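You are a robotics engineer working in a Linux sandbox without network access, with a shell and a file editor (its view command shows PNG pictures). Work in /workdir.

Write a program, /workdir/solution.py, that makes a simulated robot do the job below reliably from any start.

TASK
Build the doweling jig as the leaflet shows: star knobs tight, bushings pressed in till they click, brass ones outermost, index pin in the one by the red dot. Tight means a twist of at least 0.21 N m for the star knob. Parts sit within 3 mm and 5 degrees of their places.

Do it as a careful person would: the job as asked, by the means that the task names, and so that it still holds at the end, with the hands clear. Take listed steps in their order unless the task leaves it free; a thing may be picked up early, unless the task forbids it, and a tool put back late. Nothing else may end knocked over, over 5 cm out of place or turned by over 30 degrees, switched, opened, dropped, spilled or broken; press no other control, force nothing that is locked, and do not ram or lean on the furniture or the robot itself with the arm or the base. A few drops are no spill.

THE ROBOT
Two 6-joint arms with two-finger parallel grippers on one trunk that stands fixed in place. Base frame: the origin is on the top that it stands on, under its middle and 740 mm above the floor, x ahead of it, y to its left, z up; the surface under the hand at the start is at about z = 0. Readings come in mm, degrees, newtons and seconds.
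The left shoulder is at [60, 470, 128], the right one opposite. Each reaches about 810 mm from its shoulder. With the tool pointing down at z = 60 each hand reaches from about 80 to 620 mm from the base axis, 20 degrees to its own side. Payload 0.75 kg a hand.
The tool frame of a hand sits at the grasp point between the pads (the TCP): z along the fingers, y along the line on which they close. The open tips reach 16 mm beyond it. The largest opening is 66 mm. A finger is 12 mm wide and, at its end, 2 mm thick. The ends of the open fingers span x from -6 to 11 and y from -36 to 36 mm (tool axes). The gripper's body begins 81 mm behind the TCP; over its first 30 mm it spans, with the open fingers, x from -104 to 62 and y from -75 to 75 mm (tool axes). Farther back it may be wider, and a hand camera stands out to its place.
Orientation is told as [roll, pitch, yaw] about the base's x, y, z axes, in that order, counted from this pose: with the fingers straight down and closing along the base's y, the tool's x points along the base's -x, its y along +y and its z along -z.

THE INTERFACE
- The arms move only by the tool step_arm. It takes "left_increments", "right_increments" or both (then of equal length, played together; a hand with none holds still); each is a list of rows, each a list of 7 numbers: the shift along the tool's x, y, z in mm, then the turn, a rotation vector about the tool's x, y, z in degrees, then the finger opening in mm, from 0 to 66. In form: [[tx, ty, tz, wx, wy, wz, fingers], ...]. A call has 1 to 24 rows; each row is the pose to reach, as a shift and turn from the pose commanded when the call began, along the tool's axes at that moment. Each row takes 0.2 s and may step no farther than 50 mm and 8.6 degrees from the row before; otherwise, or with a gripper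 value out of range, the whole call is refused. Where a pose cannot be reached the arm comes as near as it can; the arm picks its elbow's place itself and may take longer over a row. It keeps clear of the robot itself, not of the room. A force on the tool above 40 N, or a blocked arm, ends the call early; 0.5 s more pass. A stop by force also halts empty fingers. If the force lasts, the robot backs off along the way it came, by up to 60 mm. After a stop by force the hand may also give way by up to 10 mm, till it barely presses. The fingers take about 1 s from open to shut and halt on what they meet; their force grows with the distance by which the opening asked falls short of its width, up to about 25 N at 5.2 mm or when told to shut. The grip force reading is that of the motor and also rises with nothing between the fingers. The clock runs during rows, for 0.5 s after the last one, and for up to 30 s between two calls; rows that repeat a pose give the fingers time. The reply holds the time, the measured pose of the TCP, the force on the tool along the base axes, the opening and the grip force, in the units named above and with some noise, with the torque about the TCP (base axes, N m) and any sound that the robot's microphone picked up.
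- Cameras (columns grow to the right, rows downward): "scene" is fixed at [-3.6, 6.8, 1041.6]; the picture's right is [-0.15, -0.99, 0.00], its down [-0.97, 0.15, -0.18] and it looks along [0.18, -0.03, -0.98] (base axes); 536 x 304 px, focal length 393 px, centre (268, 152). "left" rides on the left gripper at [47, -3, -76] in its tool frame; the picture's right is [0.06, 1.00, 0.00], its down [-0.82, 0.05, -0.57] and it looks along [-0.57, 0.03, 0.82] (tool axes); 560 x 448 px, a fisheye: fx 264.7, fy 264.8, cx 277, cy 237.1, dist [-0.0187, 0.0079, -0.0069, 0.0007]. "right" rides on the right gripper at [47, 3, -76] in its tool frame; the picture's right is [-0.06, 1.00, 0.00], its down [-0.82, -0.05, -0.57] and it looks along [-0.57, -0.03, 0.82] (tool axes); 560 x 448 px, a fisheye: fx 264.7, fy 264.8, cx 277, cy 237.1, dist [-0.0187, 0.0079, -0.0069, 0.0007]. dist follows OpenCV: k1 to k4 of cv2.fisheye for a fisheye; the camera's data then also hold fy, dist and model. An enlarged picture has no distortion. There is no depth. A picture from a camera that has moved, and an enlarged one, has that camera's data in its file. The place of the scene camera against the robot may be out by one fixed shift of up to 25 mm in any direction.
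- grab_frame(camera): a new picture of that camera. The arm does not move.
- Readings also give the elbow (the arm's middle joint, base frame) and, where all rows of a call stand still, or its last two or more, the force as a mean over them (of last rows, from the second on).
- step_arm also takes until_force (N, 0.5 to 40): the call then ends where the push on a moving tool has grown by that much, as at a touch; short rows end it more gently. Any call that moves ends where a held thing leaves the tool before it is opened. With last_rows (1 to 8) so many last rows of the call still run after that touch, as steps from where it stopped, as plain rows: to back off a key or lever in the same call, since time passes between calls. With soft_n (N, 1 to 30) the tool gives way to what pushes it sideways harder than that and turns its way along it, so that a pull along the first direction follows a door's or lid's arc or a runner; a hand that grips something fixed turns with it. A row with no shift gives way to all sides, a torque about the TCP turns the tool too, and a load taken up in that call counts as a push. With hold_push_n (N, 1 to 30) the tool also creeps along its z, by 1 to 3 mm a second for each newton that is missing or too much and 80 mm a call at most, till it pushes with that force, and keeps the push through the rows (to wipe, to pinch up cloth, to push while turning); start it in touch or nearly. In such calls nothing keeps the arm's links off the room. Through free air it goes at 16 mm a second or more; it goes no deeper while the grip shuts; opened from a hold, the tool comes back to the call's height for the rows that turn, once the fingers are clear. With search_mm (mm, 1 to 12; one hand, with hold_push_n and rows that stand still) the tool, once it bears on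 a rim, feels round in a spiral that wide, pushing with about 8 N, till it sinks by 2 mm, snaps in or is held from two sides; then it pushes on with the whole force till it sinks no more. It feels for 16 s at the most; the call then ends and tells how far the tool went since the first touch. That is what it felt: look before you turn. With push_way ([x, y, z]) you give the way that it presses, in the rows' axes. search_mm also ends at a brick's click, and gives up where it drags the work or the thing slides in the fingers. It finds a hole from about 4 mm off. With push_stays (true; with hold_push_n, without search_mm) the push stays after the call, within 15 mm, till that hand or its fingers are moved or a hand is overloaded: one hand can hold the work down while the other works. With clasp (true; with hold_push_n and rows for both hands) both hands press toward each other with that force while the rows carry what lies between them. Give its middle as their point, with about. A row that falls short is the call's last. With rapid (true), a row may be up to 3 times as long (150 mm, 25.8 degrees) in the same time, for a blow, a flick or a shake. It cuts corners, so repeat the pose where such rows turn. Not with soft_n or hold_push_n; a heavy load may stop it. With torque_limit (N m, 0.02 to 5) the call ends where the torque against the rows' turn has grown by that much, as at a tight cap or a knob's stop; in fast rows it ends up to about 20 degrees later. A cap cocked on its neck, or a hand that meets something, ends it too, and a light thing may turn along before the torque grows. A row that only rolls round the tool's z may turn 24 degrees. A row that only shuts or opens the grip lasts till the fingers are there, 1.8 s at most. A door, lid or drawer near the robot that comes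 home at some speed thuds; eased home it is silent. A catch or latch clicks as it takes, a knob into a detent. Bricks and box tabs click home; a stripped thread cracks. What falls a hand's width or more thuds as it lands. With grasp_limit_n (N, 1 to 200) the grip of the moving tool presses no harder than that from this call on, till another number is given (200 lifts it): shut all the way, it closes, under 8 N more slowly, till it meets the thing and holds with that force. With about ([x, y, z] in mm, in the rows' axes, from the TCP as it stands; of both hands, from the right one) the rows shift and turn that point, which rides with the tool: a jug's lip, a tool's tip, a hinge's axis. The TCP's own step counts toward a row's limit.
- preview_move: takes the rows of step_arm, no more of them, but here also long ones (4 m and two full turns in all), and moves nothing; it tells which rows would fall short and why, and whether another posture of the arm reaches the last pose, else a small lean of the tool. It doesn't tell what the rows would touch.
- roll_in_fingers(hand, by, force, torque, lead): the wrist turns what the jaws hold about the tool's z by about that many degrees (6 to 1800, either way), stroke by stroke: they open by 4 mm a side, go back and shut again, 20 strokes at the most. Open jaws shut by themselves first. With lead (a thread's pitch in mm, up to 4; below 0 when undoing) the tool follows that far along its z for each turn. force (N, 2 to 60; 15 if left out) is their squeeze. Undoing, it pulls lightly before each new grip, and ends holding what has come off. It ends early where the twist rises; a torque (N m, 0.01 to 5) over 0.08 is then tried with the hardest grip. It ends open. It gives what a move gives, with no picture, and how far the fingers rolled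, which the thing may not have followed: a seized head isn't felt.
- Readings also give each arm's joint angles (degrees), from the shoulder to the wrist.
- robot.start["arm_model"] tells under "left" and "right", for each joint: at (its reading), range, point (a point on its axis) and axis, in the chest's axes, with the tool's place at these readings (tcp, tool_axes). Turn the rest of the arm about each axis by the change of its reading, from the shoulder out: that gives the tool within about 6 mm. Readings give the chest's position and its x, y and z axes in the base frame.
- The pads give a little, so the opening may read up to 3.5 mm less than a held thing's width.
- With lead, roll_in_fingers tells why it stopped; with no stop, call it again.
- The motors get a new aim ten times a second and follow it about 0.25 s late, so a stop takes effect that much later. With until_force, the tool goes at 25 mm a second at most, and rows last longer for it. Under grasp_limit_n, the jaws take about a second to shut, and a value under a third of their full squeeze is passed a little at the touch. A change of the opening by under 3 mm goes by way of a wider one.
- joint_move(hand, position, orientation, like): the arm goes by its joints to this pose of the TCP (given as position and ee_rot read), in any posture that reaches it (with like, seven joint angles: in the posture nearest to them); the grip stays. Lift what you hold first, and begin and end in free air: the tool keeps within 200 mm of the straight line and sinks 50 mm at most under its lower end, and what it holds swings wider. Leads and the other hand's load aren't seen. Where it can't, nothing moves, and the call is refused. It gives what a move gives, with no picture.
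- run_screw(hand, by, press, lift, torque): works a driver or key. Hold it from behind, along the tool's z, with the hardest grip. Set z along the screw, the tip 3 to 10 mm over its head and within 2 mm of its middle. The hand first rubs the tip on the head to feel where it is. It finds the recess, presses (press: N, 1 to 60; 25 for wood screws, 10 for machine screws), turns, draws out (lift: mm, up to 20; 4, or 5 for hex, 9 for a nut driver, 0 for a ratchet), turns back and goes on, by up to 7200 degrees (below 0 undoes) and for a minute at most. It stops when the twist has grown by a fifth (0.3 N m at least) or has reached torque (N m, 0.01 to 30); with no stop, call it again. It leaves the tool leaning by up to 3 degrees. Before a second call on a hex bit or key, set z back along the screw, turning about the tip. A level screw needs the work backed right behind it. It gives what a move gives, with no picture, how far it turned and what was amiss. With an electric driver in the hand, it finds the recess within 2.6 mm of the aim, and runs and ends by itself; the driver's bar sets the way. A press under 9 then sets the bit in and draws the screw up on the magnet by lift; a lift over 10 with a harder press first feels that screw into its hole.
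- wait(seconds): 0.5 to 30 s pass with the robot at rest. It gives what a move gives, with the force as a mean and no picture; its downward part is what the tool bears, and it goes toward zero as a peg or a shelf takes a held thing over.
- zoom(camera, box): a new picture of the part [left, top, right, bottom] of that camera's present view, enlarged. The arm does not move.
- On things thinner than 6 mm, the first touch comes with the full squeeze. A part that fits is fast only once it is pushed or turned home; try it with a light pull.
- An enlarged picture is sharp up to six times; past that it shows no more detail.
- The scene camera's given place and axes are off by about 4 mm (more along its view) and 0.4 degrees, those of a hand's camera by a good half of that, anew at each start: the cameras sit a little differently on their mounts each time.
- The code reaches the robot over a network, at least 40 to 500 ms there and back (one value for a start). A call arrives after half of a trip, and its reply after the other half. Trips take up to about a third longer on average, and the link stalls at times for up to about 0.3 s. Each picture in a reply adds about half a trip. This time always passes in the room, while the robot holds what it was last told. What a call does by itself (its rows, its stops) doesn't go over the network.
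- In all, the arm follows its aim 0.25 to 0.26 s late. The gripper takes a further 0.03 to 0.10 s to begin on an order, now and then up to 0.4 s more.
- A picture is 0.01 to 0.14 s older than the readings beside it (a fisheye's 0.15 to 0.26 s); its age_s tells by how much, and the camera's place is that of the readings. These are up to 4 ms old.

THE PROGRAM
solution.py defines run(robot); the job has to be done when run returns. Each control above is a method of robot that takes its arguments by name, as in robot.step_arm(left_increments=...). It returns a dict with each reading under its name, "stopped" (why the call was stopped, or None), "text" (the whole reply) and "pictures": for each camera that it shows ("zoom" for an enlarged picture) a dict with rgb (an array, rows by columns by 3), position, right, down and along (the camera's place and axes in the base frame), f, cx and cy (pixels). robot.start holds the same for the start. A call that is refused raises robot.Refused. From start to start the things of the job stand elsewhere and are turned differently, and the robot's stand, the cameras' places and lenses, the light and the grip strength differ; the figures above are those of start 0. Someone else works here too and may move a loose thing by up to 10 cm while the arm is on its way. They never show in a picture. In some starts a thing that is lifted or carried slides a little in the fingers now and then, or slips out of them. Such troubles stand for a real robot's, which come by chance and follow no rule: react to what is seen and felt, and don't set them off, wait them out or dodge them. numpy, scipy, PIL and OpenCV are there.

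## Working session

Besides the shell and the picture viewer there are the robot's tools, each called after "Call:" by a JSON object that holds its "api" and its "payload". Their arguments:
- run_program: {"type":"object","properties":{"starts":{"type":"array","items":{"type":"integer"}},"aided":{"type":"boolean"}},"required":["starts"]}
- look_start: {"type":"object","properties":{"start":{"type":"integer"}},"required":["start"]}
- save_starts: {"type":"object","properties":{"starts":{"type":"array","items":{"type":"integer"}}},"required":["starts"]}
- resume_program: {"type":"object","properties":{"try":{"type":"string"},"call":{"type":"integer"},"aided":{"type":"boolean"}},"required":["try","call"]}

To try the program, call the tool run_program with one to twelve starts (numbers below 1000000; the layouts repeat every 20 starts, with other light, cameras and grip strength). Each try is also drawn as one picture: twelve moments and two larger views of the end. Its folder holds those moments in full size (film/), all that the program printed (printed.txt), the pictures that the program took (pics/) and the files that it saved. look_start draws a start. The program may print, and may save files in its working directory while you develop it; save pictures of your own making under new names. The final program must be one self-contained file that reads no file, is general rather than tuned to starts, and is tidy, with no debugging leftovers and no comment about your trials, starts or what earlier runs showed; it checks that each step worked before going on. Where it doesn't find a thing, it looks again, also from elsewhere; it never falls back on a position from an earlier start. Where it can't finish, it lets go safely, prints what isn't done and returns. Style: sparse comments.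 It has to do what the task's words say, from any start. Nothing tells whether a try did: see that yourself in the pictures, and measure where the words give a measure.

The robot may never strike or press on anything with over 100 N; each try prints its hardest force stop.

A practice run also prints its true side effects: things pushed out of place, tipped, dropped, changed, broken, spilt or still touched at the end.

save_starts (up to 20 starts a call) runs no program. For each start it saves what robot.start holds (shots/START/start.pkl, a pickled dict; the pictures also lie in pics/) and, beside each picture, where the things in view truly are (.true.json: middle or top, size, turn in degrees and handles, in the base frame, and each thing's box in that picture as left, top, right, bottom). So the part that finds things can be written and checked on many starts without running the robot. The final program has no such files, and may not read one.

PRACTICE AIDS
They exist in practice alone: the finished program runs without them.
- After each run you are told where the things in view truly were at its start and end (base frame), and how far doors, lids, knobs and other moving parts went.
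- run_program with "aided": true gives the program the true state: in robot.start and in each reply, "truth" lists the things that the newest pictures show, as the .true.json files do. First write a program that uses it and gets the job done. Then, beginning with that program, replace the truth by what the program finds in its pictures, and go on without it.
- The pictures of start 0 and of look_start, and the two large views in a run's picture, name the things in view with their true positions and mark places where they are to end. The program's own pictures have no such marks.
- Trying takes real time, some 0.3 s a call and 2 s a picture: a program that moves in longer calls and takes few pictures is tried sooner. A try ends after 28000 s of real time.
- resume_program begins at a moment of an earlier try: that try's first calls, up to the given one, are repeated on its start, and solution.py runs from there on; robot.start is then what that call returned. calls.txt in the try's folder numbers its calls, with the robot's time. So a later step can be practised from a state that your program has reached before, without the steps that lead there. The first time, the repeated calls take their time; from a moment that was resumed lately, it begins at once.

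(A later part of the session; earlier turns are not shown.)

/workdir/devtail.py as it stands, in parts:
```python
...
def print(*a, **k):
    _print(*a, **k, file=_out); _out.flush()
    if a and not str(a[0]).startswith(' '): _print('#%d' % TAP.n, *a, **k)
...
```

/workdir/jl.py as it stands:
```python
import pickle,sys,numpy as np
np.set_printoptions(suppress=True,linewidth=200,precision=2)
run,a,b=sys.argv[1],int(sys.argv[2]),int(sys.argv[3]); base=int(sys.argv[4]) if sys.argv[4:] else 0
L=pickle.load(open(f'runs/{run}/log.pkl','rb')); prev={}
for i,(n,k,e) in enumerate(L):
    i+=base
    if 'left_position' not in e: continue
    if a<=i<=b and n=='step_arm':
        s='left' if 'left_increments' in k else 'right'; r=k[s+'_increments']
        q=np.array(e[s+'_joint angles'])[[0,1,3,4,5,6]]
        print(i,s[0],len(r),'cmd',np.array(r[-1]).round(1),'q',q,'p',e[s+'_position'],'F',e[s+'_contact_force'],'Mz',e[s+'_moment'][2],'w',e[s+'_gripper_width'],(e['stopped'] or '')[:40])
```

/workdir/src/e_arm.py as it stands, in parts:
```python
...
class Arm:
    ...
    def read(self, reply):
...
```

```bash
cd /workdir && cat > t3.py <<'EOF'
from off import *
import re
def best(run,a,b):
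    q={}
    for m in re.finditer(r'#(\d+) trial (.*?) q([\d.]+) n(\d+) s(\d+)',open(f'runs/021_start{run}/detail.txt').read()):
        n=int(m[1])
        if a<=n<=b and int(m[4])>25: q[n]=max(q.get(n,(0,0)),(float(m[3]),int(m[4])))
    return q
for run,a,b in [(103,624,650),(103,676,700),(103,729,760),(103,867,928),(103,1196,1205),(103,1275,1290),(103,1369,1380),(104,231,247),(104,514,540),(104,966,980),(104,1091,1170),(108,290,350),(108,751,803),(110,728,735),(110,767,814),(113,485,540),(113,977,990),(113,1113,1157)]:
    print(run,a,' '.join('%d:%.2f/%d'%(n,*v) for n,v in best(run,a,b).items()))
EOF
python t3.py
```

```text
103 624 629:0.67/161 635:0.70/107 642:0.76/125 647:0.86/59
103 676 683:0.69/163 689:0.64/171 693:0.53/156 696:0.70/107
103 729 734:0.40/146 738:0.58/138 741:0.55/120 744:0.54/112 746:0.56/138 749:0.53/73 750:0.69/75 751:0.65/56 755:0.61/90 759:0.50/63 760:0.64/68
103 867 874:0.53/123 877:0.61/150 880:0.38/104 882:0.46/147 884:0.46/51 887:0.55/64 888:0.65/74 889:0.69/57 892:0.50/63 893:0.57/69 897:0.58/83 902:0.36/118 906:0.56/111 909:0.47/147 912:0.52/86 914:0.50/115 916:0.39/116 920:0.57/34 922:0.53/120 924:0.48/127 926:0.50/48 928:0.75/94
103 1196 1201:0.36/156 1205:0.90/156
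103 1275 1282:0.78/138
103 1369 1375:0.68/74
104 231 238:0.47/75 241:0.56/32 244:0.80/49
104 514 522:0.55/144 524:0.60/150 527:0.40/112 529:0.57/36 531:0.48/104 534:0.48/71 535:0.75/52 536:0.79/28
104 966 971:0.38/125 975:0.56/26 978:0.55/73 980:0.75/57
104 1091 1100:0.65/93 1103:0.57/42 1104:0.72/48 1105:0.67/28 1109:0.66/36 1113:0.54/62 1114:0.76/30 1120:0.56/76 1124:0.62/93 1127:0.64/62 1128:0.65/38 1131:0.53/56 1132:0.59/27 1133:0.65/53 1137:0.60/34 1144:0.54/84 1148:0.62/85 1152:0.59/93 1156:0.61/94 1160:0.60/90 1169:0.66/97
108 290 297:0.52/85 299:0.63/122 301:0.59/92 304:0.69/47 305:0.51/39 306:0.58/33 309:0.79/37 315:0.57/113 320:0.65/35 321:0.68/46 324:0.65/48 325:0.53/46 326:0.60/31 330:0.80/53 340:0.68/107 345:0.65/120
108 751 757:0.52/80 760:0.61/62 761:0.59/30 764:0.74/26 765:0.64/36 766:0.61/35 770:0.61/26 777:0.61/77 781:0.58/86 785:0.56/85
110 728 735:0.84/110
110 767 772:0.19/74 776:0.52/105 779:0.45/34 780:0.54/40 783:0.53/31 784:0.78/31 790:0.59/87 795:0.63/30 796:0.61/34 797:0.56/36 800:0.43/68 801:0.55/41 805:0.55/74 810:0.62/93 814:0.67/76
113 485 490:0.21/135 495:0.62/124 498:0.56/56 501:0.64/65 502:0.58/91 503:0.71/36 506:0.50/60 507:0.54/56 511:0.58/66 518:0.60/70 521:0.64/135 523:0.48/120 525:0.59/138 530:0.43/75 535:0.43/143 537:0.66/129
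113 977 982:0.20/141 986:0.94/89
113 1113 1120:0.68/33 1121:0.60/49 1122:0.61/37 1125:0.52/66 1126:0.62/30 1130:0.57/49
```

```bash
cd /workdir && R=runs/021_start; W=300 python tile.py /tmp/t.jpg 5 ${R}103/fit1375.jpg ${R}104/fit1100.jpg ${R}110/fit0814.jpg ${R}110/fit0776.jpg ${R}108/fit0757.jpg ${R}103/fit1282.jpg ${R}103/fit0741.jpg ${R}110/fit0735.jpg ${R}113/fit0986.jpg ${R}113/fit0495.jpg ${R}103/fit0683.jpg ${R}108/fit0299.jpg ${R}108/fit0345.jpg ${R}103/fit0635.jpg ${R}104/fit0244.jpg; cat tile.py | head
```

```text
import sys,cv2,numpy as np
out=sys.argv[1]; nc=int(sys.argv[2]); fs=[f for f in sys.argv[3:] if __import__("os").path.exists(f)]
ims=[cv2.imread(f) for f in fs]
h=max(i.shape[0] for i in ims); w=max(i.shape[1] for i in ims)
T=[]
for f,i in zip(fs,ims):
    i=cv2.copyMakeBorder(i,0,h-i.shape[0],0,w-i.shape[1],0)
    cv2.putText(i,f.split('/')[-1][:-4],(3,14),0,0.5,(0,255,255),1)
    T.append(i)
while len(T)%nc: T.append(np.zeros_like(T[0]))
```

View /tmp/t.jpg

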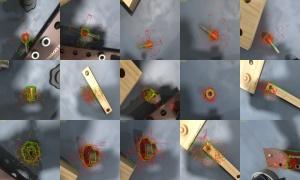

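```bash
cd /workdir && R=runs/021_start; W=1600 python tile.py /tmp/t.jpg 5 ${R}103/fit1375.jpg ${R}104/fit1100.jpg ${R}110/fit0814.jpg ${R}110/fit0776.jpg ${R}108/fit0757.jpg ${R}103/fit1282.jpg ${R}103/fit0741.jpg ${R}110/fit0735.jpg ${R}113/fit0986.jpg ${R}113/fit0495.jpg ${R}103/fit0683.jpg ${R}108/fit0299.jpg ${R}108/fit0345.jpg ${R}103/fit0635.jpg ${R}104/fit0244.jpg
```

```text
(no output)
```

View /tmp/t.jpg

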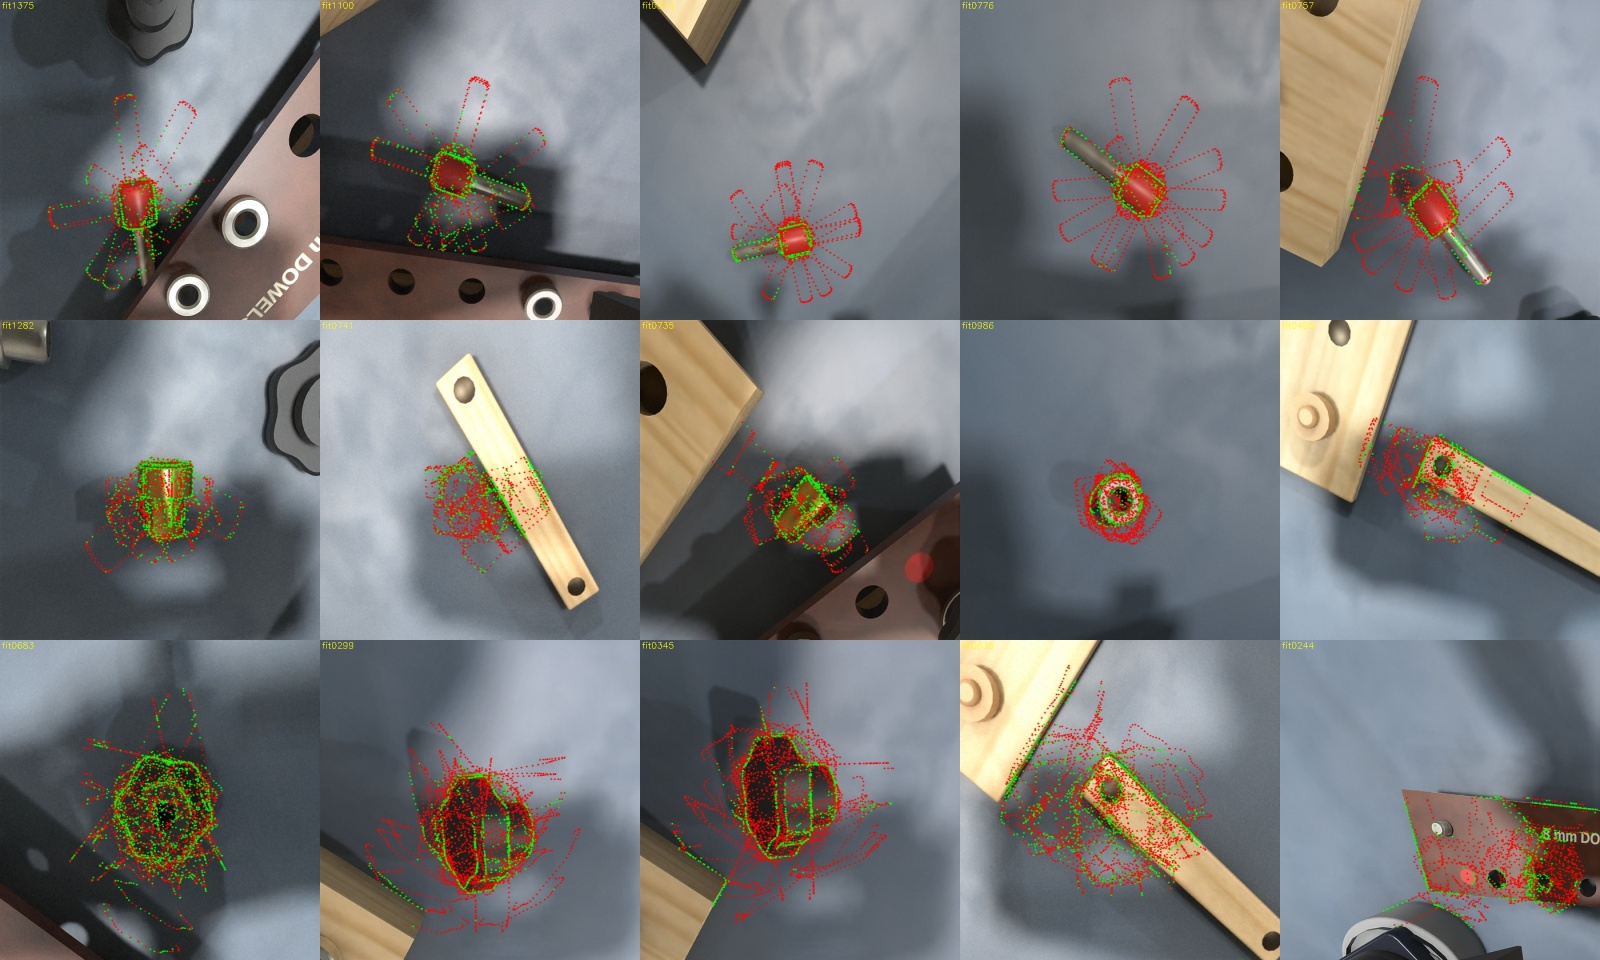

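```bash
cd /workdir && R=runs/021_start; sed -n '/INJECTED washer phase 1/,/nowhere/p' ${R}110/detail.txt | awk '/trial/{q=$(NF-2); if(q>b[$1])b[$1]=q; next} /match/{print} END{for(k in b)printf "%s:%s ",k,b[k]}' | cut -c1-400; echo; W=1600 python tile.py /tmp/t.jpg 5 ${R}103/fit0892.jpg ${R}103/fit0893.jpg ${R}113/fit1125.jpg ${R}113/fit1126.jpg ${R}110/fit0100.jpg ${R}110/fit0110.jpg ${R}103/fit0129.jpg ${R}115/fit0153.jpg ${R}104/fit0188.jpg ${R}115/fit0819.jpg; ls ${R}110/fit01[0-2]* | tr '\n' ' ' | sed 's/runs.021_start110.fit//g'
```

```text
  #110 match washer stand ok  q1.00 n46 s2 [-0.4  0.1 -0.3]
  #114 match plate ok  q0.99 n268 s5 [1.  1.3 0.5]
  #119 match bushing block ok  q1.00 n103 s1 [-0.3 -0.2 -0.2]
#202:q0.46 #152:q0.23 #116:q0.46 #180:q0.19 #126:q0.22 #117:q0.36 #108:q0.19 #204:q0.41 #136:q0.22 #182:q0.23 #173:q0.00 #164:q0.22 #138:q0.23 #184:q0.17 #175:q0.00 #166:q0.19 #148:q0.20 #208:q0.26 #100:q0.77 #195:q0.24 #168:q0.18 #187:q0.00 #120:q0.41 #111:q0.80 #130:q0.19 #121:q0.46 #198:q0.27 #189:q0.30 #140:q0.15 #104:q0.10 #200:q0.41 #150:q0.21 #132:q0.20 #142:q0.19 #115:q0.34 #106:q0.19 

0100.jpg 0104.jpg 0106.jpg 0108.jpg 0110.jpg 0111.jpg 0114.jpg 0115.jpg 0116.jpg 0117.jpg 0119.jpg 0120.jpg 0121.jpg 0126.jpg 
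```

View /tmp/t.jpg

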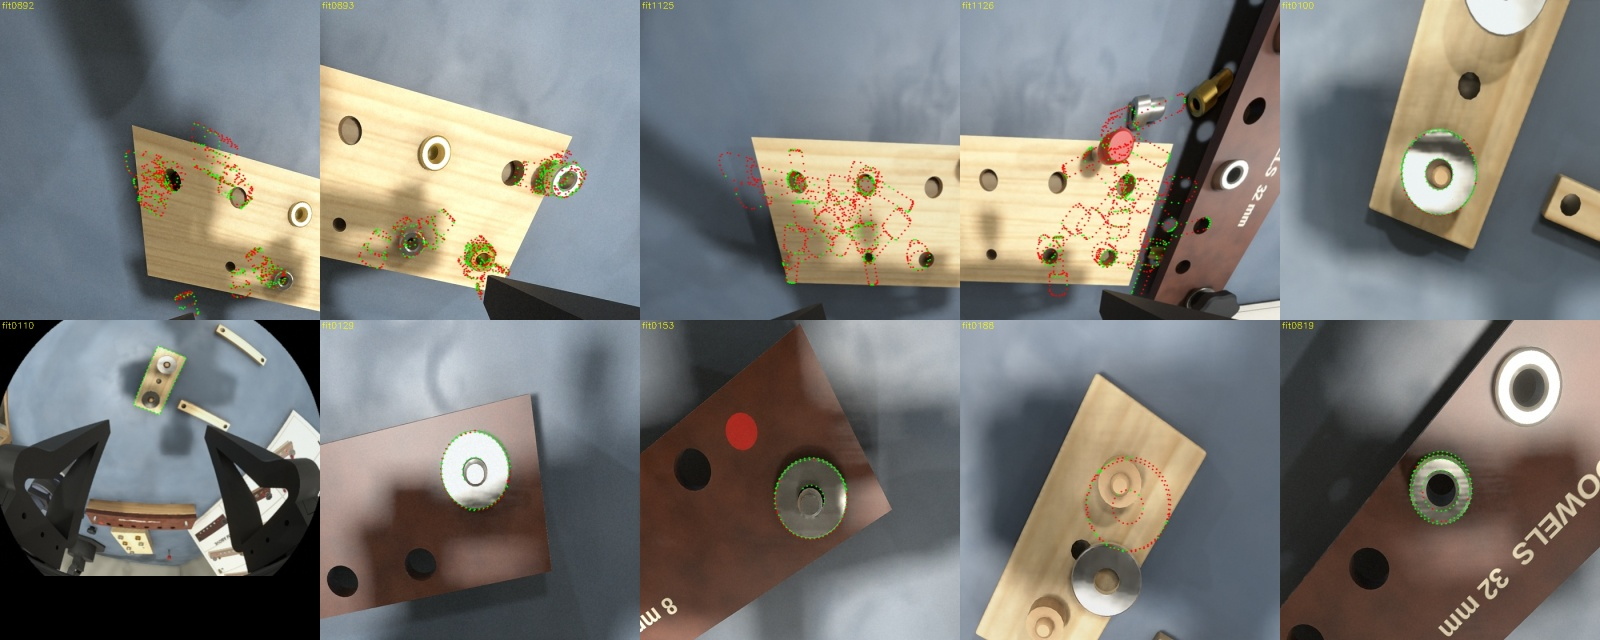

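```bash
cd /workdir && grep -h "INJECTED \(plate\|fence\)" runs/021*/detail.txt; for d in runs/021*; do echo $d; sed -n '1,/step 3 /p' $d/detail.txt | grep "Trying\|GAVE"; done; grep -h "height" runs/021*/detail.txt | sort | uniq -c | tr '\n' ' '; grep -n "STAND\b" src/*.py | cut -c1-140
```

```text
runs/021_start103
Trying again: the plate is not where it was.
runs/021_start104
runs/021_start108
runs/021_start110
runs/021_start113
Trying again: the plate lies otherwise than it seemed.
Trying again: the plate did not go in.
Trying again: the plate did not go in.
runs/021_start115
runs/021_start117
Trying again: the plate has slid in the fingers.
      5    height -0.4       1    height -0.5       1    height -0.6       2    height -0.7       1    height -4.7       3    height 0.0       4    height 0.1 src/b_shapes.py:215:STAND = Kind("washer stand", Shape().box(90, 40, -10, 0), 10, 180)
src/i_find.py:18:        self.block, self.fence, self.plate, self.stand, self.pin = map(self.add, (BLOCK, FENCE, PLATE, STAND, PIN))
src/i_find.py:128:        for _, T in hunt_slabs(scans, "wood", 90, 40, STAND.height):
src/i_find.py:129:            guess = raised(T, STAND.height)
src/i_find.py:130:            arm, X = self.nearest_arm(T[:3, 3]), apply(guess, 1.3 * STAND.shape.cloud())
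src/i_find.py:135:                    self.adopt(view, washer, self.stand, [pose([x, 0, PEG_TOP - STAND.height])], doubt([1, 1, 0.5], 1), 0.
```

```bash
cd /workdir && sed -n '/def fit_loose/,/def sweep/p' src/j_job.py | head -5; sed -n '/def put_down/,/def sight_studs/p' src/j_job.py; sed -n '/step 3 fit_washer/,/step 4/p' runs/021_start104/detail.txt | grep -v trial | cut -c1-140 | head -40; sed -n '/step 3 fit_washer/,/INJ/p' runs/021_start103/detail.txt | head -3;  python jl.py 021_start103 99 109
```

```text
    def fit_loose(self, part, seat, play):
        """Fits a part that only has to be lowered into place."""
        if part.parent is not self.fence:
            self.locate(self.jig)
            arm = self.fetch(part, self.fence.T @ seat)
    def put_down(self, arm, target):
        part = arm.held
        deg = self.best_turn(arm, part, part.local, target)[1]

        def goal(mm):
            return raised(target @ flat(0, 0, 0, deg) @ inv(part.local), mm)
        self.travel(arm, goal(45))
        self.check_grip(arm)
        low = part.kind.clearance(part.local)
        for mm, pace in ((low + 6, 8), (low - 2, 3)):
            arm.go(goal(mm), pace, touching=True)
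            if arm.T[2, 3] > goal(mm + 6)[2, 3]:
                self.clutter |= part.shape.distance(apply(inv(target), grid(BENCH_X, BENCH_Y, target[2, 3] - 1))) < 0
                raise Trouble(f"something lies under the {part.name}")
        self.let_go(arm)
        part.rests()
        arm.rise(part.kind.depth + 25, rest=2)
        self.sight(arm, part)

    # ---- fitting

    def sight_studs(self, arm, over):
 == step 3 fit_washer call 86 t 169
  #88 match washer ok  q0.88 n270 s1 / q0.88 n270 s1 [-0.2  0.6  0.5]
  #96 match washer ok  q0.93 n271 s0 [-0.4 -0.   0.3] grip [ 3.6  0.1 12.5] tilt 0.7
  #98 step_arm: heard: thud
Trying again: INJECTED washer phase 2 at [249.  43. 102.].
  #110 match washer ok  q0.88 n268 s2 [ 0.4 -0.1  0.3]
  #120 match washer ok  q0.91 n259 s3 [1.2 0.6 0.5] grip [ 2.1  0.2 14. ] tilt 0.6
  #122 match plate ok  q0.93 n160 s1 [ 0.1 -0.2  0.3]
  #124 match washer ok  q0.91 n207 s0 [ 0. -0. -0.] grip [ 2.1  0.1 14. ] tilt 0.6
  #124 match plate ok  q0.99 n132 s3 [ 0.1 -0.2  0.2]
  #129 aimed [ 1.3 -3.4  3.7] [ 0.1 -2.1 -0.1] F [-1.7  2.9 -4.4] w 21.2
  #130 dipped [ 1.3 -4.1 -0.3] [ 0.2 -2.  -0.1] F [-8.  15.6  1.4] w 21.2
  #131 wiggled [-0.2  0.6 -7.5] [ 0.4 -0.4  0.1] F [ 1.5 -2.8  1.4] w 21.2
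  #132 down [ 0.7 -1.2  3.2] [ 0.  -0.3  0. ] F [-8.3 19.  -0.2] w 21.2
  #133 match washer ok  q0.89 n222 s0 [ 0.  -0.  -0.1] grip [ 2.   0.1 14.1] tilt 0.5
  #135 down [ 0.9 -1.8  4. ] [ 0.  -0.6 -0.2] F [  8.3 -21.2  -1.5] w 21.2
  #136 match washer ok  q0.89 n233 s0 [ 0. -0. -0.] grip [ 2.   0.1 14.1] tilt 0.5
  #138 down [ 1.7 -1.4  4.5] [ 0.1 -0.4 -0.2] F [  7.8 -18.   -1.3] w 21.2
Trying again: the washer sticks.
  #142 match plate ok  q0.91 n127 s2 [ 1.9 -1.8 -0. ]
  #144 match washer ok  q0.93 n198 s0 [ 0. -0. -0.] grip [ 2.   0.1 14.1] tilt 0.2
  #144 match plate ok  q0.99 n127 s1 [0.3 0.3 0. ]
  #149 aimed [-0.5 -1.5  4.1] [ 0.5 -0.4 -0.3] F [-3.9  9.2 -2.1] w 21.2
  #150 dipped [ 1.  -3.6 -0.7] [ 0.4 -0.4 -0.3] F [-3.4  8.6  6.7] w 21.2
  #151 wiggled [ 0.8 -2.8 -0.8] [0.3 0.5 0.4] F [ 3.7 -7.3 10.7] w 21.2
  #152 wiggled [ 1.4 -3.6 -1. ] [ 0.3  0.9 -0.1] F [-2.5  5.3  8.6] w 21.2
Trying again: the washer did not go in.
  #156 match plate ok  q0.90 n125 s0 [ 0.1 -0.3 -0. ]
  #158 match washer ok  q0.93 n196 s4 [ 0.  -0.1  0.1] grip [ 1.9  0.1 14. ] tilt 0.9
  #158 match plate ok  q0.99 n97 s0 [0. 0. 0.]
  #163 aimed [ 1.4 -0.8  6.2] [ 0.   0.4 -0. ] F [ 4.2 -7.9 -1.2] w 21.2
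  #164 dipped [ 0.8 -1.  -1.9] [ 0.2  1.  -0. ] F [ 1.1 -6.  11.4] w 21.2
  #165 wiggled [  0.    0.7 -11.5] [ 0.5  2.2 -0. ] F [-6.8 14.5  0.5] w 21.2
  #166 down [ 0.1  0.1 -0.2] [ 0.1  0.1 -0.1] F [ 10.6 -22.3   1.1] w 21.2
  #169 match plate ok  q1.00 n158 s1 [-0.3  0.4  0.3]
  #170 match washer ok  q0.88 n174 s4 [ 0.3 -0.4 -0.8]
   height -0.4
 == step 4 fit_washer call 170 t 312
 == step 3 fit_washer call 98 t 182
  #100 match washer ok  q0.84 n273 s2 / q0.83 n273 s2 [-0.2  0.3  0.4]
Trying again: the fingers did not get round the washer.
99 l 20 cmd [  61.7 -222.3   19.9    1.3    2.8 -102.4   37.2] q [ 61.    7.9 113.3   1.6  53.9   1.3] p [237.5, 140.5, 63.0] F [-1.6, -0.2, 4.9] Mz -0.04 w 37.0 
101 l 5 cmd [ 0.3 -0.5 19.9 -0.2  0.3  0.3 37.2] q [ 61.   10.5 114.1   1.6  51.1   1.5] p [238.3, 139.6, 42.7] F [-0.1, -0.5, 4.6] Mz 0.04 w 37.0 
102 l 5 cmd [-3.6  0.2 -6.1  0.4 -0.6 -0.2 37.2] q [ 61.   10.5 114.1   1.6  50.7   1.5] p [238.8, 138.6, 42.8] F [0.9, -2.2, -1.8] Mz -0.05 w 37.0 
103 l 3 cmd [ 0.1 -0.1 -0.1 -0.   0.   0.  37.2] q [ 61.   10.5 114.1   1.7  50.8   1.4] p [238.5, 138.7, 42.8] F [0.3, -1.1, -1.8] Mz -0.02 w 37.0 
104 l 3 cmd [ 0.1 -0.2 -0.1 -0.  -0.   0.  37.2] q [ 61.   10.5 114.1   1.7  50.8   1.3] p [238.5, 138.7, 42.9] F [1.6, -4.2, -0.6] Mz -0.06 w 37.0 
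105 l 3 cmd [ 0.1  0.  -0.2  0.   0.   0.1 37.2] q [ 61.   10.5 114.1   1.7  50.9   1.3] p [238.3, 139.0, 42.9] F [1.7, -3.7, -1.3] Mz -0.06 w 37.0 
106 l 5 cmd [ 0.1 -0.  -0.1 -0.   0.  -0.  37.2] q [ 61.   10.5 114.1   1.8  50.9   1. ] p [237.9, 139.1, 42.9] F [3.3, -7.6, -2.9] Mz -0.09 w 37.0 
107 l 5 cmd [ 0.4 -0.   9.4  0.1  0.7  0.2 37.2] q [ 60.9  11.2 114.2   2.   50.4   1.2] p [238.2, 138.8, 38.3] F [-2.8, 5.0, 1.5] Mz 0.05 w 37.0 
109 l 7 cmd [ -7.6  -1.7 -41.3   0.3  -2.1  -0.3  37.2] q [ 61.    8.2 111.6   1.9  55.6   1.6] p [238.3, 136.5, 68.7] F [1.3, -1.6, -6.8] Mz 0.03 w 37.0 
```

```bash
cd /workdir; wc -l src/*; cat build.py; cat devtail.py; cat ed.py; cat src/a_*.py src/b_*.py
```

```text
  105 src/a_geom.py
  260 src/b_shapes.py
  182 src/c_view.py
  134 src/d_belief.py
  254 src/e_arm.py
  101 src/f_cell.py
  101 src/g_search.py
  111 src/h_move.py
  250 src/i_find.py
  422 src/j_job.py
 1920 total
import glob,sys
parts=[open(f).read() for f in sorted(glob.glob('/workdir/src/[a-z]_*.py'))]
if sys.argv[1:]:
    parts.append('\n\n'+open('/workdir/devtail.py').read())
    for a in sys.argv[2:]: parts.append('\n'+(open(a).read() if a.endswith('.py') else a)+'\n')
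open('/workdir/solution.py','w').write(''.join(parts))
compile(''.join(parts),'solution.py','exec')
# ---- development harness
import pickle, os, time, sys, traceback, copyreg, builtins
np.set_printoptions(suppress=True, linewidth=200, precision=1)
LOG = []; TAP = None; _out = open('detail.txt', 'w')
_print = builtins.print
def print(*a, **k):
    _print(*a, **k, file=_out); _out.flush()
    if a and not str(a[0]).startswith(' '): _print('#%d' % TAP.n, *a, **k)
class Tap:
    def __init__(s, robot):
        s.r = robot; s.start = robot.start; s.Refused = robot.Refused; s.n = 0; s.last = robot.start
    def __getattr__(s, name):
        if name.startswith('__'): raise AttributeError(name)
        def f(**k):
            s.n += 1
            r = getattr(s.r, name)(**k)
            e = {a: b for a, b in r.items() if a != 'pictures'}
            e['cams'] = {c: {a: b for a, b in p.items() if a != 'rgb'} for c, p in r.get('pictures', {}).items()}
            LOG.append((name, k, e))
            if 'left_position' in r:
                s.last = r
                tail = [l for l in r['text'].split('chest axes')[-1].split('\n')[1:] if l.strip() and 'stops so far' not in l and not l.startswith('stopped')]
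                if tail: print('  #%d %s: %s' % (s.n, name, ' | '.join(tail)[:300]))
            if r.get('stopped'): print('  #%d %s STOP: %s' % (s.n, name, r['stopped'][:120]))
            return r
        return f
_bf = best_fit
def best_fit(view, shape, T, cov, hidden, spread=None):
    fit = _bf(view, shape, T, cov, hidden, spread)
    view.__dict__.setdefault('fits', []).append(fit)
    return fit
def fitinfo(f): return 'none' if f is None else 'q%.2f n%d s%.0f' % (f.quality, f.count, f.surprise)
_match = Cell.match
def _m(self, view, part, *a, **k):
    cam = lambda: view.arm.camera(view.q).T
    before = inv(cam()) @ part.T; n = len(view.__dict__.get('fits', []))
    ok = _match(self, view, part, *a, **k)
    d = cam()[:3, :3] @ ((inv(cam()) @ part.T)[:3, 3] - before[:3, 3])
    if ok is not None: print('  #%d match %s %s' % (view.n, part.name, 'ok ' if ok else 'BAD'), ' / '.join(map(fitinfo, view.fits[n:])), d, *(['grip', part.local[:3, 3], 'tilt %.1f' % (180 - tilt_of(part.local))] if isinstance(part.parent, Arm) else []))
    draw_fits(view)
    return ok
Cell.match = _m
_trial = Cell.trial
def _t(self, view, kind, *a, **k):
    f = _trial(self, view, kind, *a, **k); print('  #%d trial %s' % (view.n, kind.name), fitinfo(f)); draw_fits(view); return f
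Cell.trial = _t
_pic = Cell.picture
def _p(self, *a, **k):
    v = _pic(self, *a, **k); v.n = TAP.n; return v
Cell.picture = _p
def draw_fits(v):
    im = v.rgb[:, :, ::-1].copy()
    for f in v.fits:
        if f is None or not f.count: continue
        for u, m in zip(v.project(apply(f.T, f.X)), f.met):
            cv2.circle(im, tuple(int(x) for x in np.round(u * 16)), 14, (0, 255, 0) if m > .5 else (0, 0, 255), -1, cv2.LINE_AA, 4)
    cv2.imwrite('fit%04d.jpg' % v.n, im)
def report(arm, T, tip, tag):
    d = apply(arm.T, tip) - apply(T, tip); print('  #%d' % TAP.n, tag, d, gap(T, arm.T)[3:] / DEG, 'F', arm.force, 'w', arm.opening)
class Pick(pickle.Pickler):
    def persistent_id(s, o):
        if isinstance(o, Tap): return 'robot'
        if isinstance(o, type) and globals().get(o.__name__) is o and o.__module__ == Cell.__module__: return 'class ' + o.__name__
        if isinstance(o, (Shape, Kind)):
            for k, v in globals().items():
                if v is o: return 'class ' + k
                if isinstance(v, Kind) and v.shape is o: return 'shape ' + k
class Unpick(pickle.Unpickler):
    def persistent_load(s, p): return TAP if p == 'robot' else globals()[p[6:]] if p[:5] == 'class' else globals()[p[6:]].shape
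def checkpoint(obj, tag):
    with open('ck_%s.pkl' % tag, 'wb') as f:
        p = Pick(f); p.dispatch_table = {c: (lambda o: (copyreg._reconstructor, (type(o), object, None), o.__dict__)) for c in globals().values() if isinstance(c, type) and c.__module__ == Cell.__module__}
        p.dump((TAP.n, obj))
def restore(path):
    n, obj = Unpick(open(path, 'rb')).load(); TAP.n = n
    return obj
RESUME = None; UNTIL = 99
_persist, _recover, _init, _steps, _run = Job.persist, Job.recover, Job.__init__, Job.steps, run
def _ps(self, step, *a):
    self.stepno = getattr(self, 'stepno', -1) + 1
    if self.stepno >= UNTIL: raise Trouble('dev stop')
    checkpoint(self, str(TAP.n)); print(' == step %d %s call %d t %.0f' % (self.stepno, step.__name__, TAP.n, TAP.last['t']))
    r = _persist(self, step, *a)
    if self.stepno == 0: print('  found', [(p.name[:7], p.T[:3, 3].round().astype(int).tolist()) if p.known else (p.name, None) for p in self.parts], 'wall', self.wall, 'leaflets', [(T[:2, 3], round(yaw_of(T))) for s, T in self.fixtures[3:]])
    return r
def _rc(self):
    checkpoint(self, '%d_r' % TAP.n); _recover(self)
def _in(self, robot):
    if not RESUME: return _init(self, robot)
    old = restore(RESUME); self.__dict__ = old.__dict__
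    for arm in self.arms: arm.cell = self
    self.first = self.stepno; self.stepno -= 1
    if RESUME.endswith('_r.pkl'): _recover(self)
Job.persist, Job.recover, Job.__init__ = _ps, _rc, _in
Job.steps = lambda self: _steps(self)[getattr(self, 'first', 0):]
def run(robot):
    global TAP
    TAP = Tap(robot); t0 = time.time()
    LOG.append(('start', {}, {a: b for a, b in robot.start.items() if a != 'pictures'}))
    LOG[0][2]['cams0'] = {c: {a: b for a, b in p.items() if a != 'rgb'} for c, p in robot.start.get('pictures', {}).items()}
    try:
        _run(TAP)
    except Exception:
        print(traceback.format_exc()[-900:])
    finally:
        pickle.dump(LOG, open('log.pkl', 'wb'))
        print('sim %.0f s' % TAP.last.get('t', 0), 'real %.0f s' % (time.time() - t0), 'cpu %.0f s' % time.process_time())
def sub(f,a,b):
    f=[x for x in __import__('glob').glob('/workdir/src/%s_*.py'%f)][0] if len(f)==1 else f
    s=open(f).read(); assert s.count(a)==1,(f,a[:70],s.count(a)); open(f,'w').write(s.replace(a,b))
def cut(f,a,b,new):
    f=[x for x in __import__('glob').glob('/workdir/src/%s_*.py'%f)][0] if len(f)==1 else f
    s=open(f).read(); assert s.count(a)==1,(f,a,s.count(a)); i=s.index(a); j=s.index(b,i+1) if b else len(s); open(f,'w').write(s[:i]+new+s[j:])
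"""Builds the doweling jig: plate, washers, star knobs, bushings, index pin."""
from contextlib import suppress
from dataclasses import dataclass
from itertools import pairwise, product

import cv2
import numpy as np
from scipy import ndimage
from scipy.spatial.transform import Rotation

UP = np.array([0.0, 0.0, 1.0])
TOOL_DOWN = np.diag([-1.0, 1.0, -1.0])
DEG = np.pi / 180


# ---------------------------------------------------------------- poses

def pose(p=(0, 0, 0), R=None):
    T = np.eye(4)
    T[:3, 3] = p
    if R is not None:
        T[:3, :3] = R
    return T


def inv(T):
    return pose(-T[:3, :3].T @ T[:3, 3], T[:3, :3].T)


def apply(T, X):
    return np.asarray(X, float) @ T[:3, :3].T + T[:3, 3]


def turn(v):
    return cv2.Rodrigues(np.asarray(v, float))[0]


def turn_of(R):
    return Rotation.from_matrix(R).as_rotvec()


def yawed(deg):
    return turn([0, 0, deg * DEG])


def yaw_of(T):
    return np.arctan2(T[1, 0], T[0, 0]) / DEG


def tilt_of(T):
    return np.arccos(np.clip(T[2, 2], -1, 1)) / DEG


def flat(x, y, z, yaw=0.0):
    return pose([x, y, z], yawed(yaw))


def raised(T, mm):
    return pose([0, 0, mm]) @ T


def nudge(d):
    return pose(d[:3], turn(d[3:]))


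def gap(A, B):
    """The shift and turn that lead from A to B, in A's axes."""
    D = inv(A) @ B
    return np.r_[D[:3, 3], turn_of(D[:3, :3])]


def wrap(deg, period=360):
    return (deg + period / 2) % period - period / 2


def unit(v):
    v = np.asarray(v, float)
    return v / np.maximum(np.linalg.norm(v, axis=-1, keepdims=True), 1e-12)


def skew(v):
    return np.array([[0, -v[2], v[1]], [v[2], 0, -v[0]], [-v[1], v[0], 0.0]])


def align(a, b):
    """The least turn that takes direction a to direction b."""
    axis = np.cross(unit(a), unit(b))
    return turn(unit(axis) * np.arctan2(np.linalg.norm(axis), unit(a) @ unit(b)))


def apart(A, B):
    return np.linalg.norm((A - B)[:2, 3])


def differ(A, B, mm, deg):
    shift, angle = np.linalg.norm(gap(A, B).reshape(2, 3), axis=1)
    return shift > mm or angle > deg * DEG


def lack(value, least):
    return np.maximum(least - np.asarray(value), 0)


def ball(p, r):
    return np.asarray(p) + r * np.vstack([np.eye(3), -np.eye(3)])


# ---------------------------------------------------------------- shapes

class Shape:
    """Edges to look for and solids that hide them or stand in the way, in a part's own frame."""

    def __init__(self):
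        self.lines, self.loops, self.barrels = [], [], []
        self.boxes, self.drums = [], []

    def solid(self, lo, hi, at=np.eye(4)):
        self.boxes.append((np.array(lo, float), np.array(hi, float), inv(at)))
        return self

    def box(self, lx, ly, z0, z1):
        corners = [(-lx / 2, -ly / 2), (lx / 2, -ly / 2), (lx / 2, ly / 2), (-lx / 2, ly / 2)]
        for a, b in zip(corners, corners[1:] + corners[:1]):
            self.lines += [((*a, z1), (*b, z1)), ((*a, z0), (*b, z0)), ((*a, z0), (*a, z1))]
        return self.solid((*corners[0], z0), (*corners[2], z1))

    def drum(self, x, y, r, z0, z1):
        self.drums.append((np.array([x, y], float), r, z0, z1))
        return self

    def rim(self, x, y, z, r, lobes=0.0, smooth=False):
        """A level ring; a smooth one shows only where it is the outline."""
        self.loops.append((np.array([x, y, z], float), r, lobes, smooth))
        return self

    def lathe(self, x, y, profile, smooth=()):
        """A turned part, given as (radius, height) from its foot up."""
        for r, z in profile:
            self.rim(x, y, z, r, smooth=z in smooth)
        for (r0, z0), (r1, z1) in zip(profile, profile[1:]):
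            if z1 > z0:
                self.drum(x, y, min(r0, r1), z0, z1)
            if r0 == r1:
                self.barrels.append((np.array([x, y], float), r0, z0, z1))
        return self

    def edges(self, eye, step):
        """Points and tangents about `step` mm apart, as seen from `eye`."""
        lines = list(self.lines)
        for c, r, z0, z1 in self.barrels:
            d = eye[:2] - c
            if np.linalg.norm(d) > r > step / 5:
                half = np.arccos(r / np.linalg.norm(d))
                for a in np.arctan2(d[1], d[0]) + np.array([-half, half]):
                    p = c + r * np.array([np.cos(a), np.sin(a)])
                    lines.append(((*p, z0), (*p, z1)))
        X, T = [np.zeros((0, 3))], [np.zeros((0, 3))]
        for a, b in lines:
            a, b = np.array(a, float), np.array(b, float)
            n = max(1, int(np.linalg.norm(b - a) / step))
            X.append(a + (np.arange(n)[:, None] + 0.5) / n * (b - a))
            T.append(np.tile(unit(b - a), (n, 1)))
        for c, r, lobes, smooth in self.loops:
            a = np.linspace(0, 2 * np.pi, max(int(14 * min(r / step, 1)), int(2 * np.pi * r / step)), endpoint=False)
            a = a[:len(a) * (len(a) > 5)]
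            if smooth:
                a = a[np.c_[np.cos(a), np.sin(a)] @ (eye - c)[:2] < r]
            out, along = np.c_[np.cos(a), np.sin(a), 0 * a], np.c_[-np.sin(a), np.cos(a), 0 * a]
            radius = (r + lobes * np.cos(6 * a))[:, None]
            X.append(c + radius * out)
            T.append(unit(radius * along - (6 * lobes * np.sin(6 * a))[:, None] * out))
        return np.vstack(X), np.vstack(T)

    def cloud(self):
        """Points that mark out the shape."""
        rims = [c + r * yawed(a)[0] for c, r, _, _ in self.loops for a in range(0, 360, 60 if r > 7 else 120)]
        feet = [(*c, z0) for c, _, z0, _ in self.drums]
        edges = [p for a, b in self.lines for p in np.linspace(a, b, int(np.linalg.norm(np.subtract(a, b)) / 22) + 1)]
        return np.array(rims + feet + edges)

    def hides(self, eye, X, slack=0.15):
        """Which of the points X lie behind this shape's solids."""
        d = X - eye + 1e-9
        hidden = np.zeros(len(X), bool)
        for lo, hi, T in self.boxes:
            t0, t1 = ((side - apply(T, eye)) / (d @ T[:3, :3].T) for side in (lo + slack, hi - slack))
            enter, leave = np.minimum(t0, t1).max(1), np.maximum(t0, t1).min(1)
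            hidden |= (enter < leave) & (enter < 1) & (leave > 0)
        for c, r, z0, z1 in self.drums:
            o = eye[:2] - c
            a, b = (d[:, :2] ** 2).sum(1), d[:, :2] @ o
            root = np.sqrt(np.maximum(b * b - a * (o @ o - (r - slack) ** 2), 0))
            t0, t1 = (z0 + slack - eye[2]) / d[:, 2], (z1 - slack - eye[2]) / d[:, 2]
            enter = np.maximum((-b - root) / a, np.minimum(t0, t1))
            leave = np.minimum((-b + root) / a, np.maximum(t0, t1))
            hidden |= (enter < leave) & (enter < 1) & (leave > 0)
        return hidden

    def distance(self, X):
        """How far the points X lie outside the solids."""
        beyond = [np.maximum(lo - apply(T, X), apply(T, X) - hi) for lo, hi, T in self.boxes]
        beyond += [np.stack([np.linalg.norm(X[..., :2] - c, axis=-1) - r,
                             np.maximum(z0 - X[..., 2], X[..., 2] - z1)], -1) for c, r, z0, z1 in self.drums]
        return np.min([np.linalg.norm(np.maximum(b, 0), axis=-1) + np.minimum(b.max(-1), 0) for b in beyond], 0)


# A part's frame sits in the middle of its top face (the fence's: of its wood).
FENCE_H, STUD_H, STUD_X = 30.0, 22.5, 108.0
PLATE_H, STUD_Y, SEAT_Y, DOT_X = 12.0, 11.0, -16.5, -100.0
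STEEL_X, BRASS_X = (-16.0, 16.0, -48.0, 48.0), (80.0, -80.0)
HEAD_H, PIN_HEAD_H, PIN_STANDS, PITCH = 9.0, 18.0, 16.7, 1.25
PEGS_X, PEG_TOP = (-25.0, 25.0), 26.0
POCKETS = list(product((-75.0, -25.0, 25.0, 75.0), (-26.0, 26.0)))
TIP_Z, TIP_X, OPEN = 16.0, (9.1, -0.9), 66.0


@dataclass(eq=False)
class Kind:
    """A sort of part. It looks the same every `period` degrees (0: round), is gripped `depth` below its top,
    has to be drawn `draw` out of its store and meets its seat `entry` above its final place, with the fingers
    at most `lean` off its axis. Once fallen, it may lie at `tilts` or stick in a thing, standing out by `stows`."""
    name: str
    shape: Shape
    height: float
    period: float = 0.0
    width: float = 0.0
    depth: float = 0.0
    draw: float = 8.0
    entry: float = 0.0
    offset: float = 3.5
    sunk: float = 0.0
    lean: float = 45.0
    tilts: tuple = ()
    stows: tuple = ()

    @property
    def opening(self):
        return min(1.3 * self.width + 6, OPEN)

    @property
    def big(self):
        return self.period >= 180

    def clearance(self, grip):
        """How far above its seat the part has to stay for the fingertips to keep off what lies below."""
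        tips = apply(inv(grip), [(x, 0, TIP_Z) for x in TIP_X])
        return lack(tips[:, 2].min() + self.height - self.sunk, 1.5)

    def grip(self, lean):
        """The part's pose between fingers that lean by so many degrees against its axis."""
        pad = min(self.depth / 2, 4)
        return pose([self.offset, 0, TIP_Z - pad], turn([0, lean * DEG, 0]) @ TOOL_DOWN) @ pose([0, 0, self.depth - pad])

    def suits(self, grip):
        """Whether the part can be set in when it lies so between the fingers."""
        return 180 - tilt_of(grip) < self.lean + 4 and (self.lean > 0 or np.linalg.norm(grip[:2, 3]) < 3)

    @property
    def mark(self):
        """The point at which it shows most."""
        return np.array([0, 0, -min(self.height, PIN_HEAD_H) / 2])

    def standing(self, top=None):
        return [flat(0, 0, top or self.height, deg) for deg in range(0, self.period or 1, 20)]

    def lying(self):
        """Its poses on the ground when it has toppled, with its mark over the origin."""
        poses = []
        for tilt, deg in product(self.tilts, range(0, 360, 24)):
            R = yawed(deg) @ turn([0, tilt * DEG, 0]) @ yawed(self.period / 2)
            poses.append(pose([*(-R @ self.mark)[:2], -(self.shape.cloud() @ R[2]).min()], R))
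        return poses


def fence_shape():
    shape = Shape().box(259.8, 35.8, 1 - FENCE_H, 0)
    for x in (-STUD_X, STUD_X):
        shape.lathe(x, 0, [(3.95, 0), (3.95, STUD_H - 1), (3.05, STUD_H)])
    return shape


def plate_shape():
    shape = Shape().box(260, 58, -PLATE_H, 0).rim(DOT_X, SEAT_Y, 0, 5)
    for x in (-STUD_X, STUD_X):
        shape.rim(x, STUD_Y, 0, 4.3)
    for x in STEEL_X + BRASS_X:
        shape.rim(x, SEAT_Y, 0, 6.1)
    return shape


def knob_shape():
    shape = Shape().rim(0, 0, 0, 14.22, 1.08).rim(0, 0, -1.5, 15.92, 1.17, True).rim(0, 0, -11.4, 15.92, 1.17)
    return shape.drum(0, 0, 14.7, -11.4, -1.5).drum(0, 0, 13.2, -11.4, 0).drum(0, 0, 9, -24, -11.4)


def bushing_shape():
    profile = [(5.3, -21), (6, -20), (6, -HEAD_H), (8.5, -HEAD_H), (8.5, -0.8), (7.7, 0)]
    return Shape().lathe(0, 0, profile).rim(0, 0, 0, 5.0)


def pin_shape():
    profile = [(2.9, -47), (3.95, -46.2), (3.95, -PIN_HEAD_H), (7.5, 1 - PIN_HEAD_H), (7.5, -2.1), (6, 0)]
    return Shape().lathe(0, 0, profile, smooth=[-2.1])


def washer_shape():
    return Shape().lathe(0, 0, [(12.1, -3.7), (12.1, -0.4), (11.7, 0)], smooth=[-0.4]).rim(0, 0, 0, 4.4)


FENCE = Kind("fence", fence_shape(), FENCE_H, 180, width=36, depth=20)
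PLATE = Kind("plate", plate_shape(), PLATE_H, 360, width=58, depth=10, draw=25, entry=STUD_H)
WASHER = Kind("washer", washer_shape(), 4, width=24, depth=5, entry=STUD_H - PLATE_H, stows=(16,))
KNOB = Kind("star knob", knob_shape(), 24, 60, width=30, depth=16, entry=STUD_H - PLATE_H - 4, offset=0, lean=0,
            tilts=(62, 90), stows=(33,))
BUSHING = Kind("bushing", bushing_shape(), 21, width=17, depth=7, draw=17, entry=PLATE_H, sunk=PLATE_H, lean=20,
               tilts=(90,), stows=(HEAD_H,))
PIN = Kind("index pin", pin_shape(), 47, width=15, depth=13, draw=36, entry=47 - PIN_STANDS, tilts=(86,),
           stows=(PIN_STANDS, PIN_STANDS + HEAD_H))
BLOCK = Kind("bushing block", Shape().box(200, 100, -35.5, 0), 36, 180)
STAND = Kind("washer stand", Shape().box(90, 40, -10, 0), 10, 180)

# The leaflet leans back from its frame, which sits in the middle of its front edge.
SLOPE = pose(R=turn([0, 22 * DEG, 0]))
LEAFLET = Shape().solid((0, -210, 0), (60, 210, 286), SLOPE).solid((110, -210, 0), (193, 210, 120))
POLE = Shape().drum(0, 0, 48, 0, 55).drum(-4, 0, 36, 0, 115).solid((-90, -20, 110), (10, 20, 420))
ARM_BASE = Shape().drum(0, 0, 108, 0, 22).drum(0, 0, 68, 0, 150).solid((-200, -60, 0), (0, 60, 60))


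def finger_lines(opening, side):
    """The outline of a fingertip as its own hand's camera sees it: flank, end, inner edge."""
    y = side * opening / 2
    front, back = np.array([TIP_X[0], y, TIP_Z]), np.array([TIP_X[1], y, TIP_Z])
    heel = front + [0, side * 1.9, 0]
    flank, inner = np.array([0.197, side * 0.444, -1]), np.array([-0.349, side * 0.097, -1])
    return [(heel + 22 * flank, heel + 1.5 * flank), (front - [0.7, 0, 0], back + [0.7, 0, 0]),
            (back + 1.5 * inner, back + 35 * inner)]


def finger_shape(opening):
    shape = Shape()
    shape.lines = finger_lines(opening, -1) + finger_lines(opening, 1)
    return shape


def behind_fingers(eye, X, opening):
    """Which points, in the tool's frame, the fingers cover."""
    rays = unit(X - eye)
    hidden = np.zeros(len(X), bool)
    for side in (-1, 1):
        inside = np.array([3, side * (opening / 2 + 3), 0]) - eye
        normals = [unit(np.cross(a - eye, b - eye)) for a, b in finger_lines(opening, side)]
        flank, end, inner = (rays @ normal * np.sign(inside @ normal) > -0.006 for normal in normals)
        hidden |= (flank | (rays @ [-0.82, 0, -0.57] > 0.02)) & end & inner
    return hidden


def hand_cloud(opening):
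    """Points on the fingers and on the gripper's body, in the tool's frame."""
    fingers = [(x, side * y, TIP_Z - s) for s in (0, 6, 13, 22, 34, 50, 70) for side in (-1, 1)
               for x in np.linspace(TIP_X[1] - 0.35 * min(s, 50), TIP_X[0] + 0.2 * s, 3)
               for y in (opening / 2, opening / 2 + 2 + 0.45 * min(s, 60))]
    body = [(x, y, z) for x in np.linspace(-104, 62, 8) for y in np.linspace(-75, 75, 7) for z in (-81, -125)
            if x in (-104, 62) or abs(y) == 75]
    wrist = [(x, y, z) for x in (-45, 45) for y in (-45, 45) for z in (-170, -220)]
    return np.array(fingers + body + wrist + [(60, 0, -70)])
```

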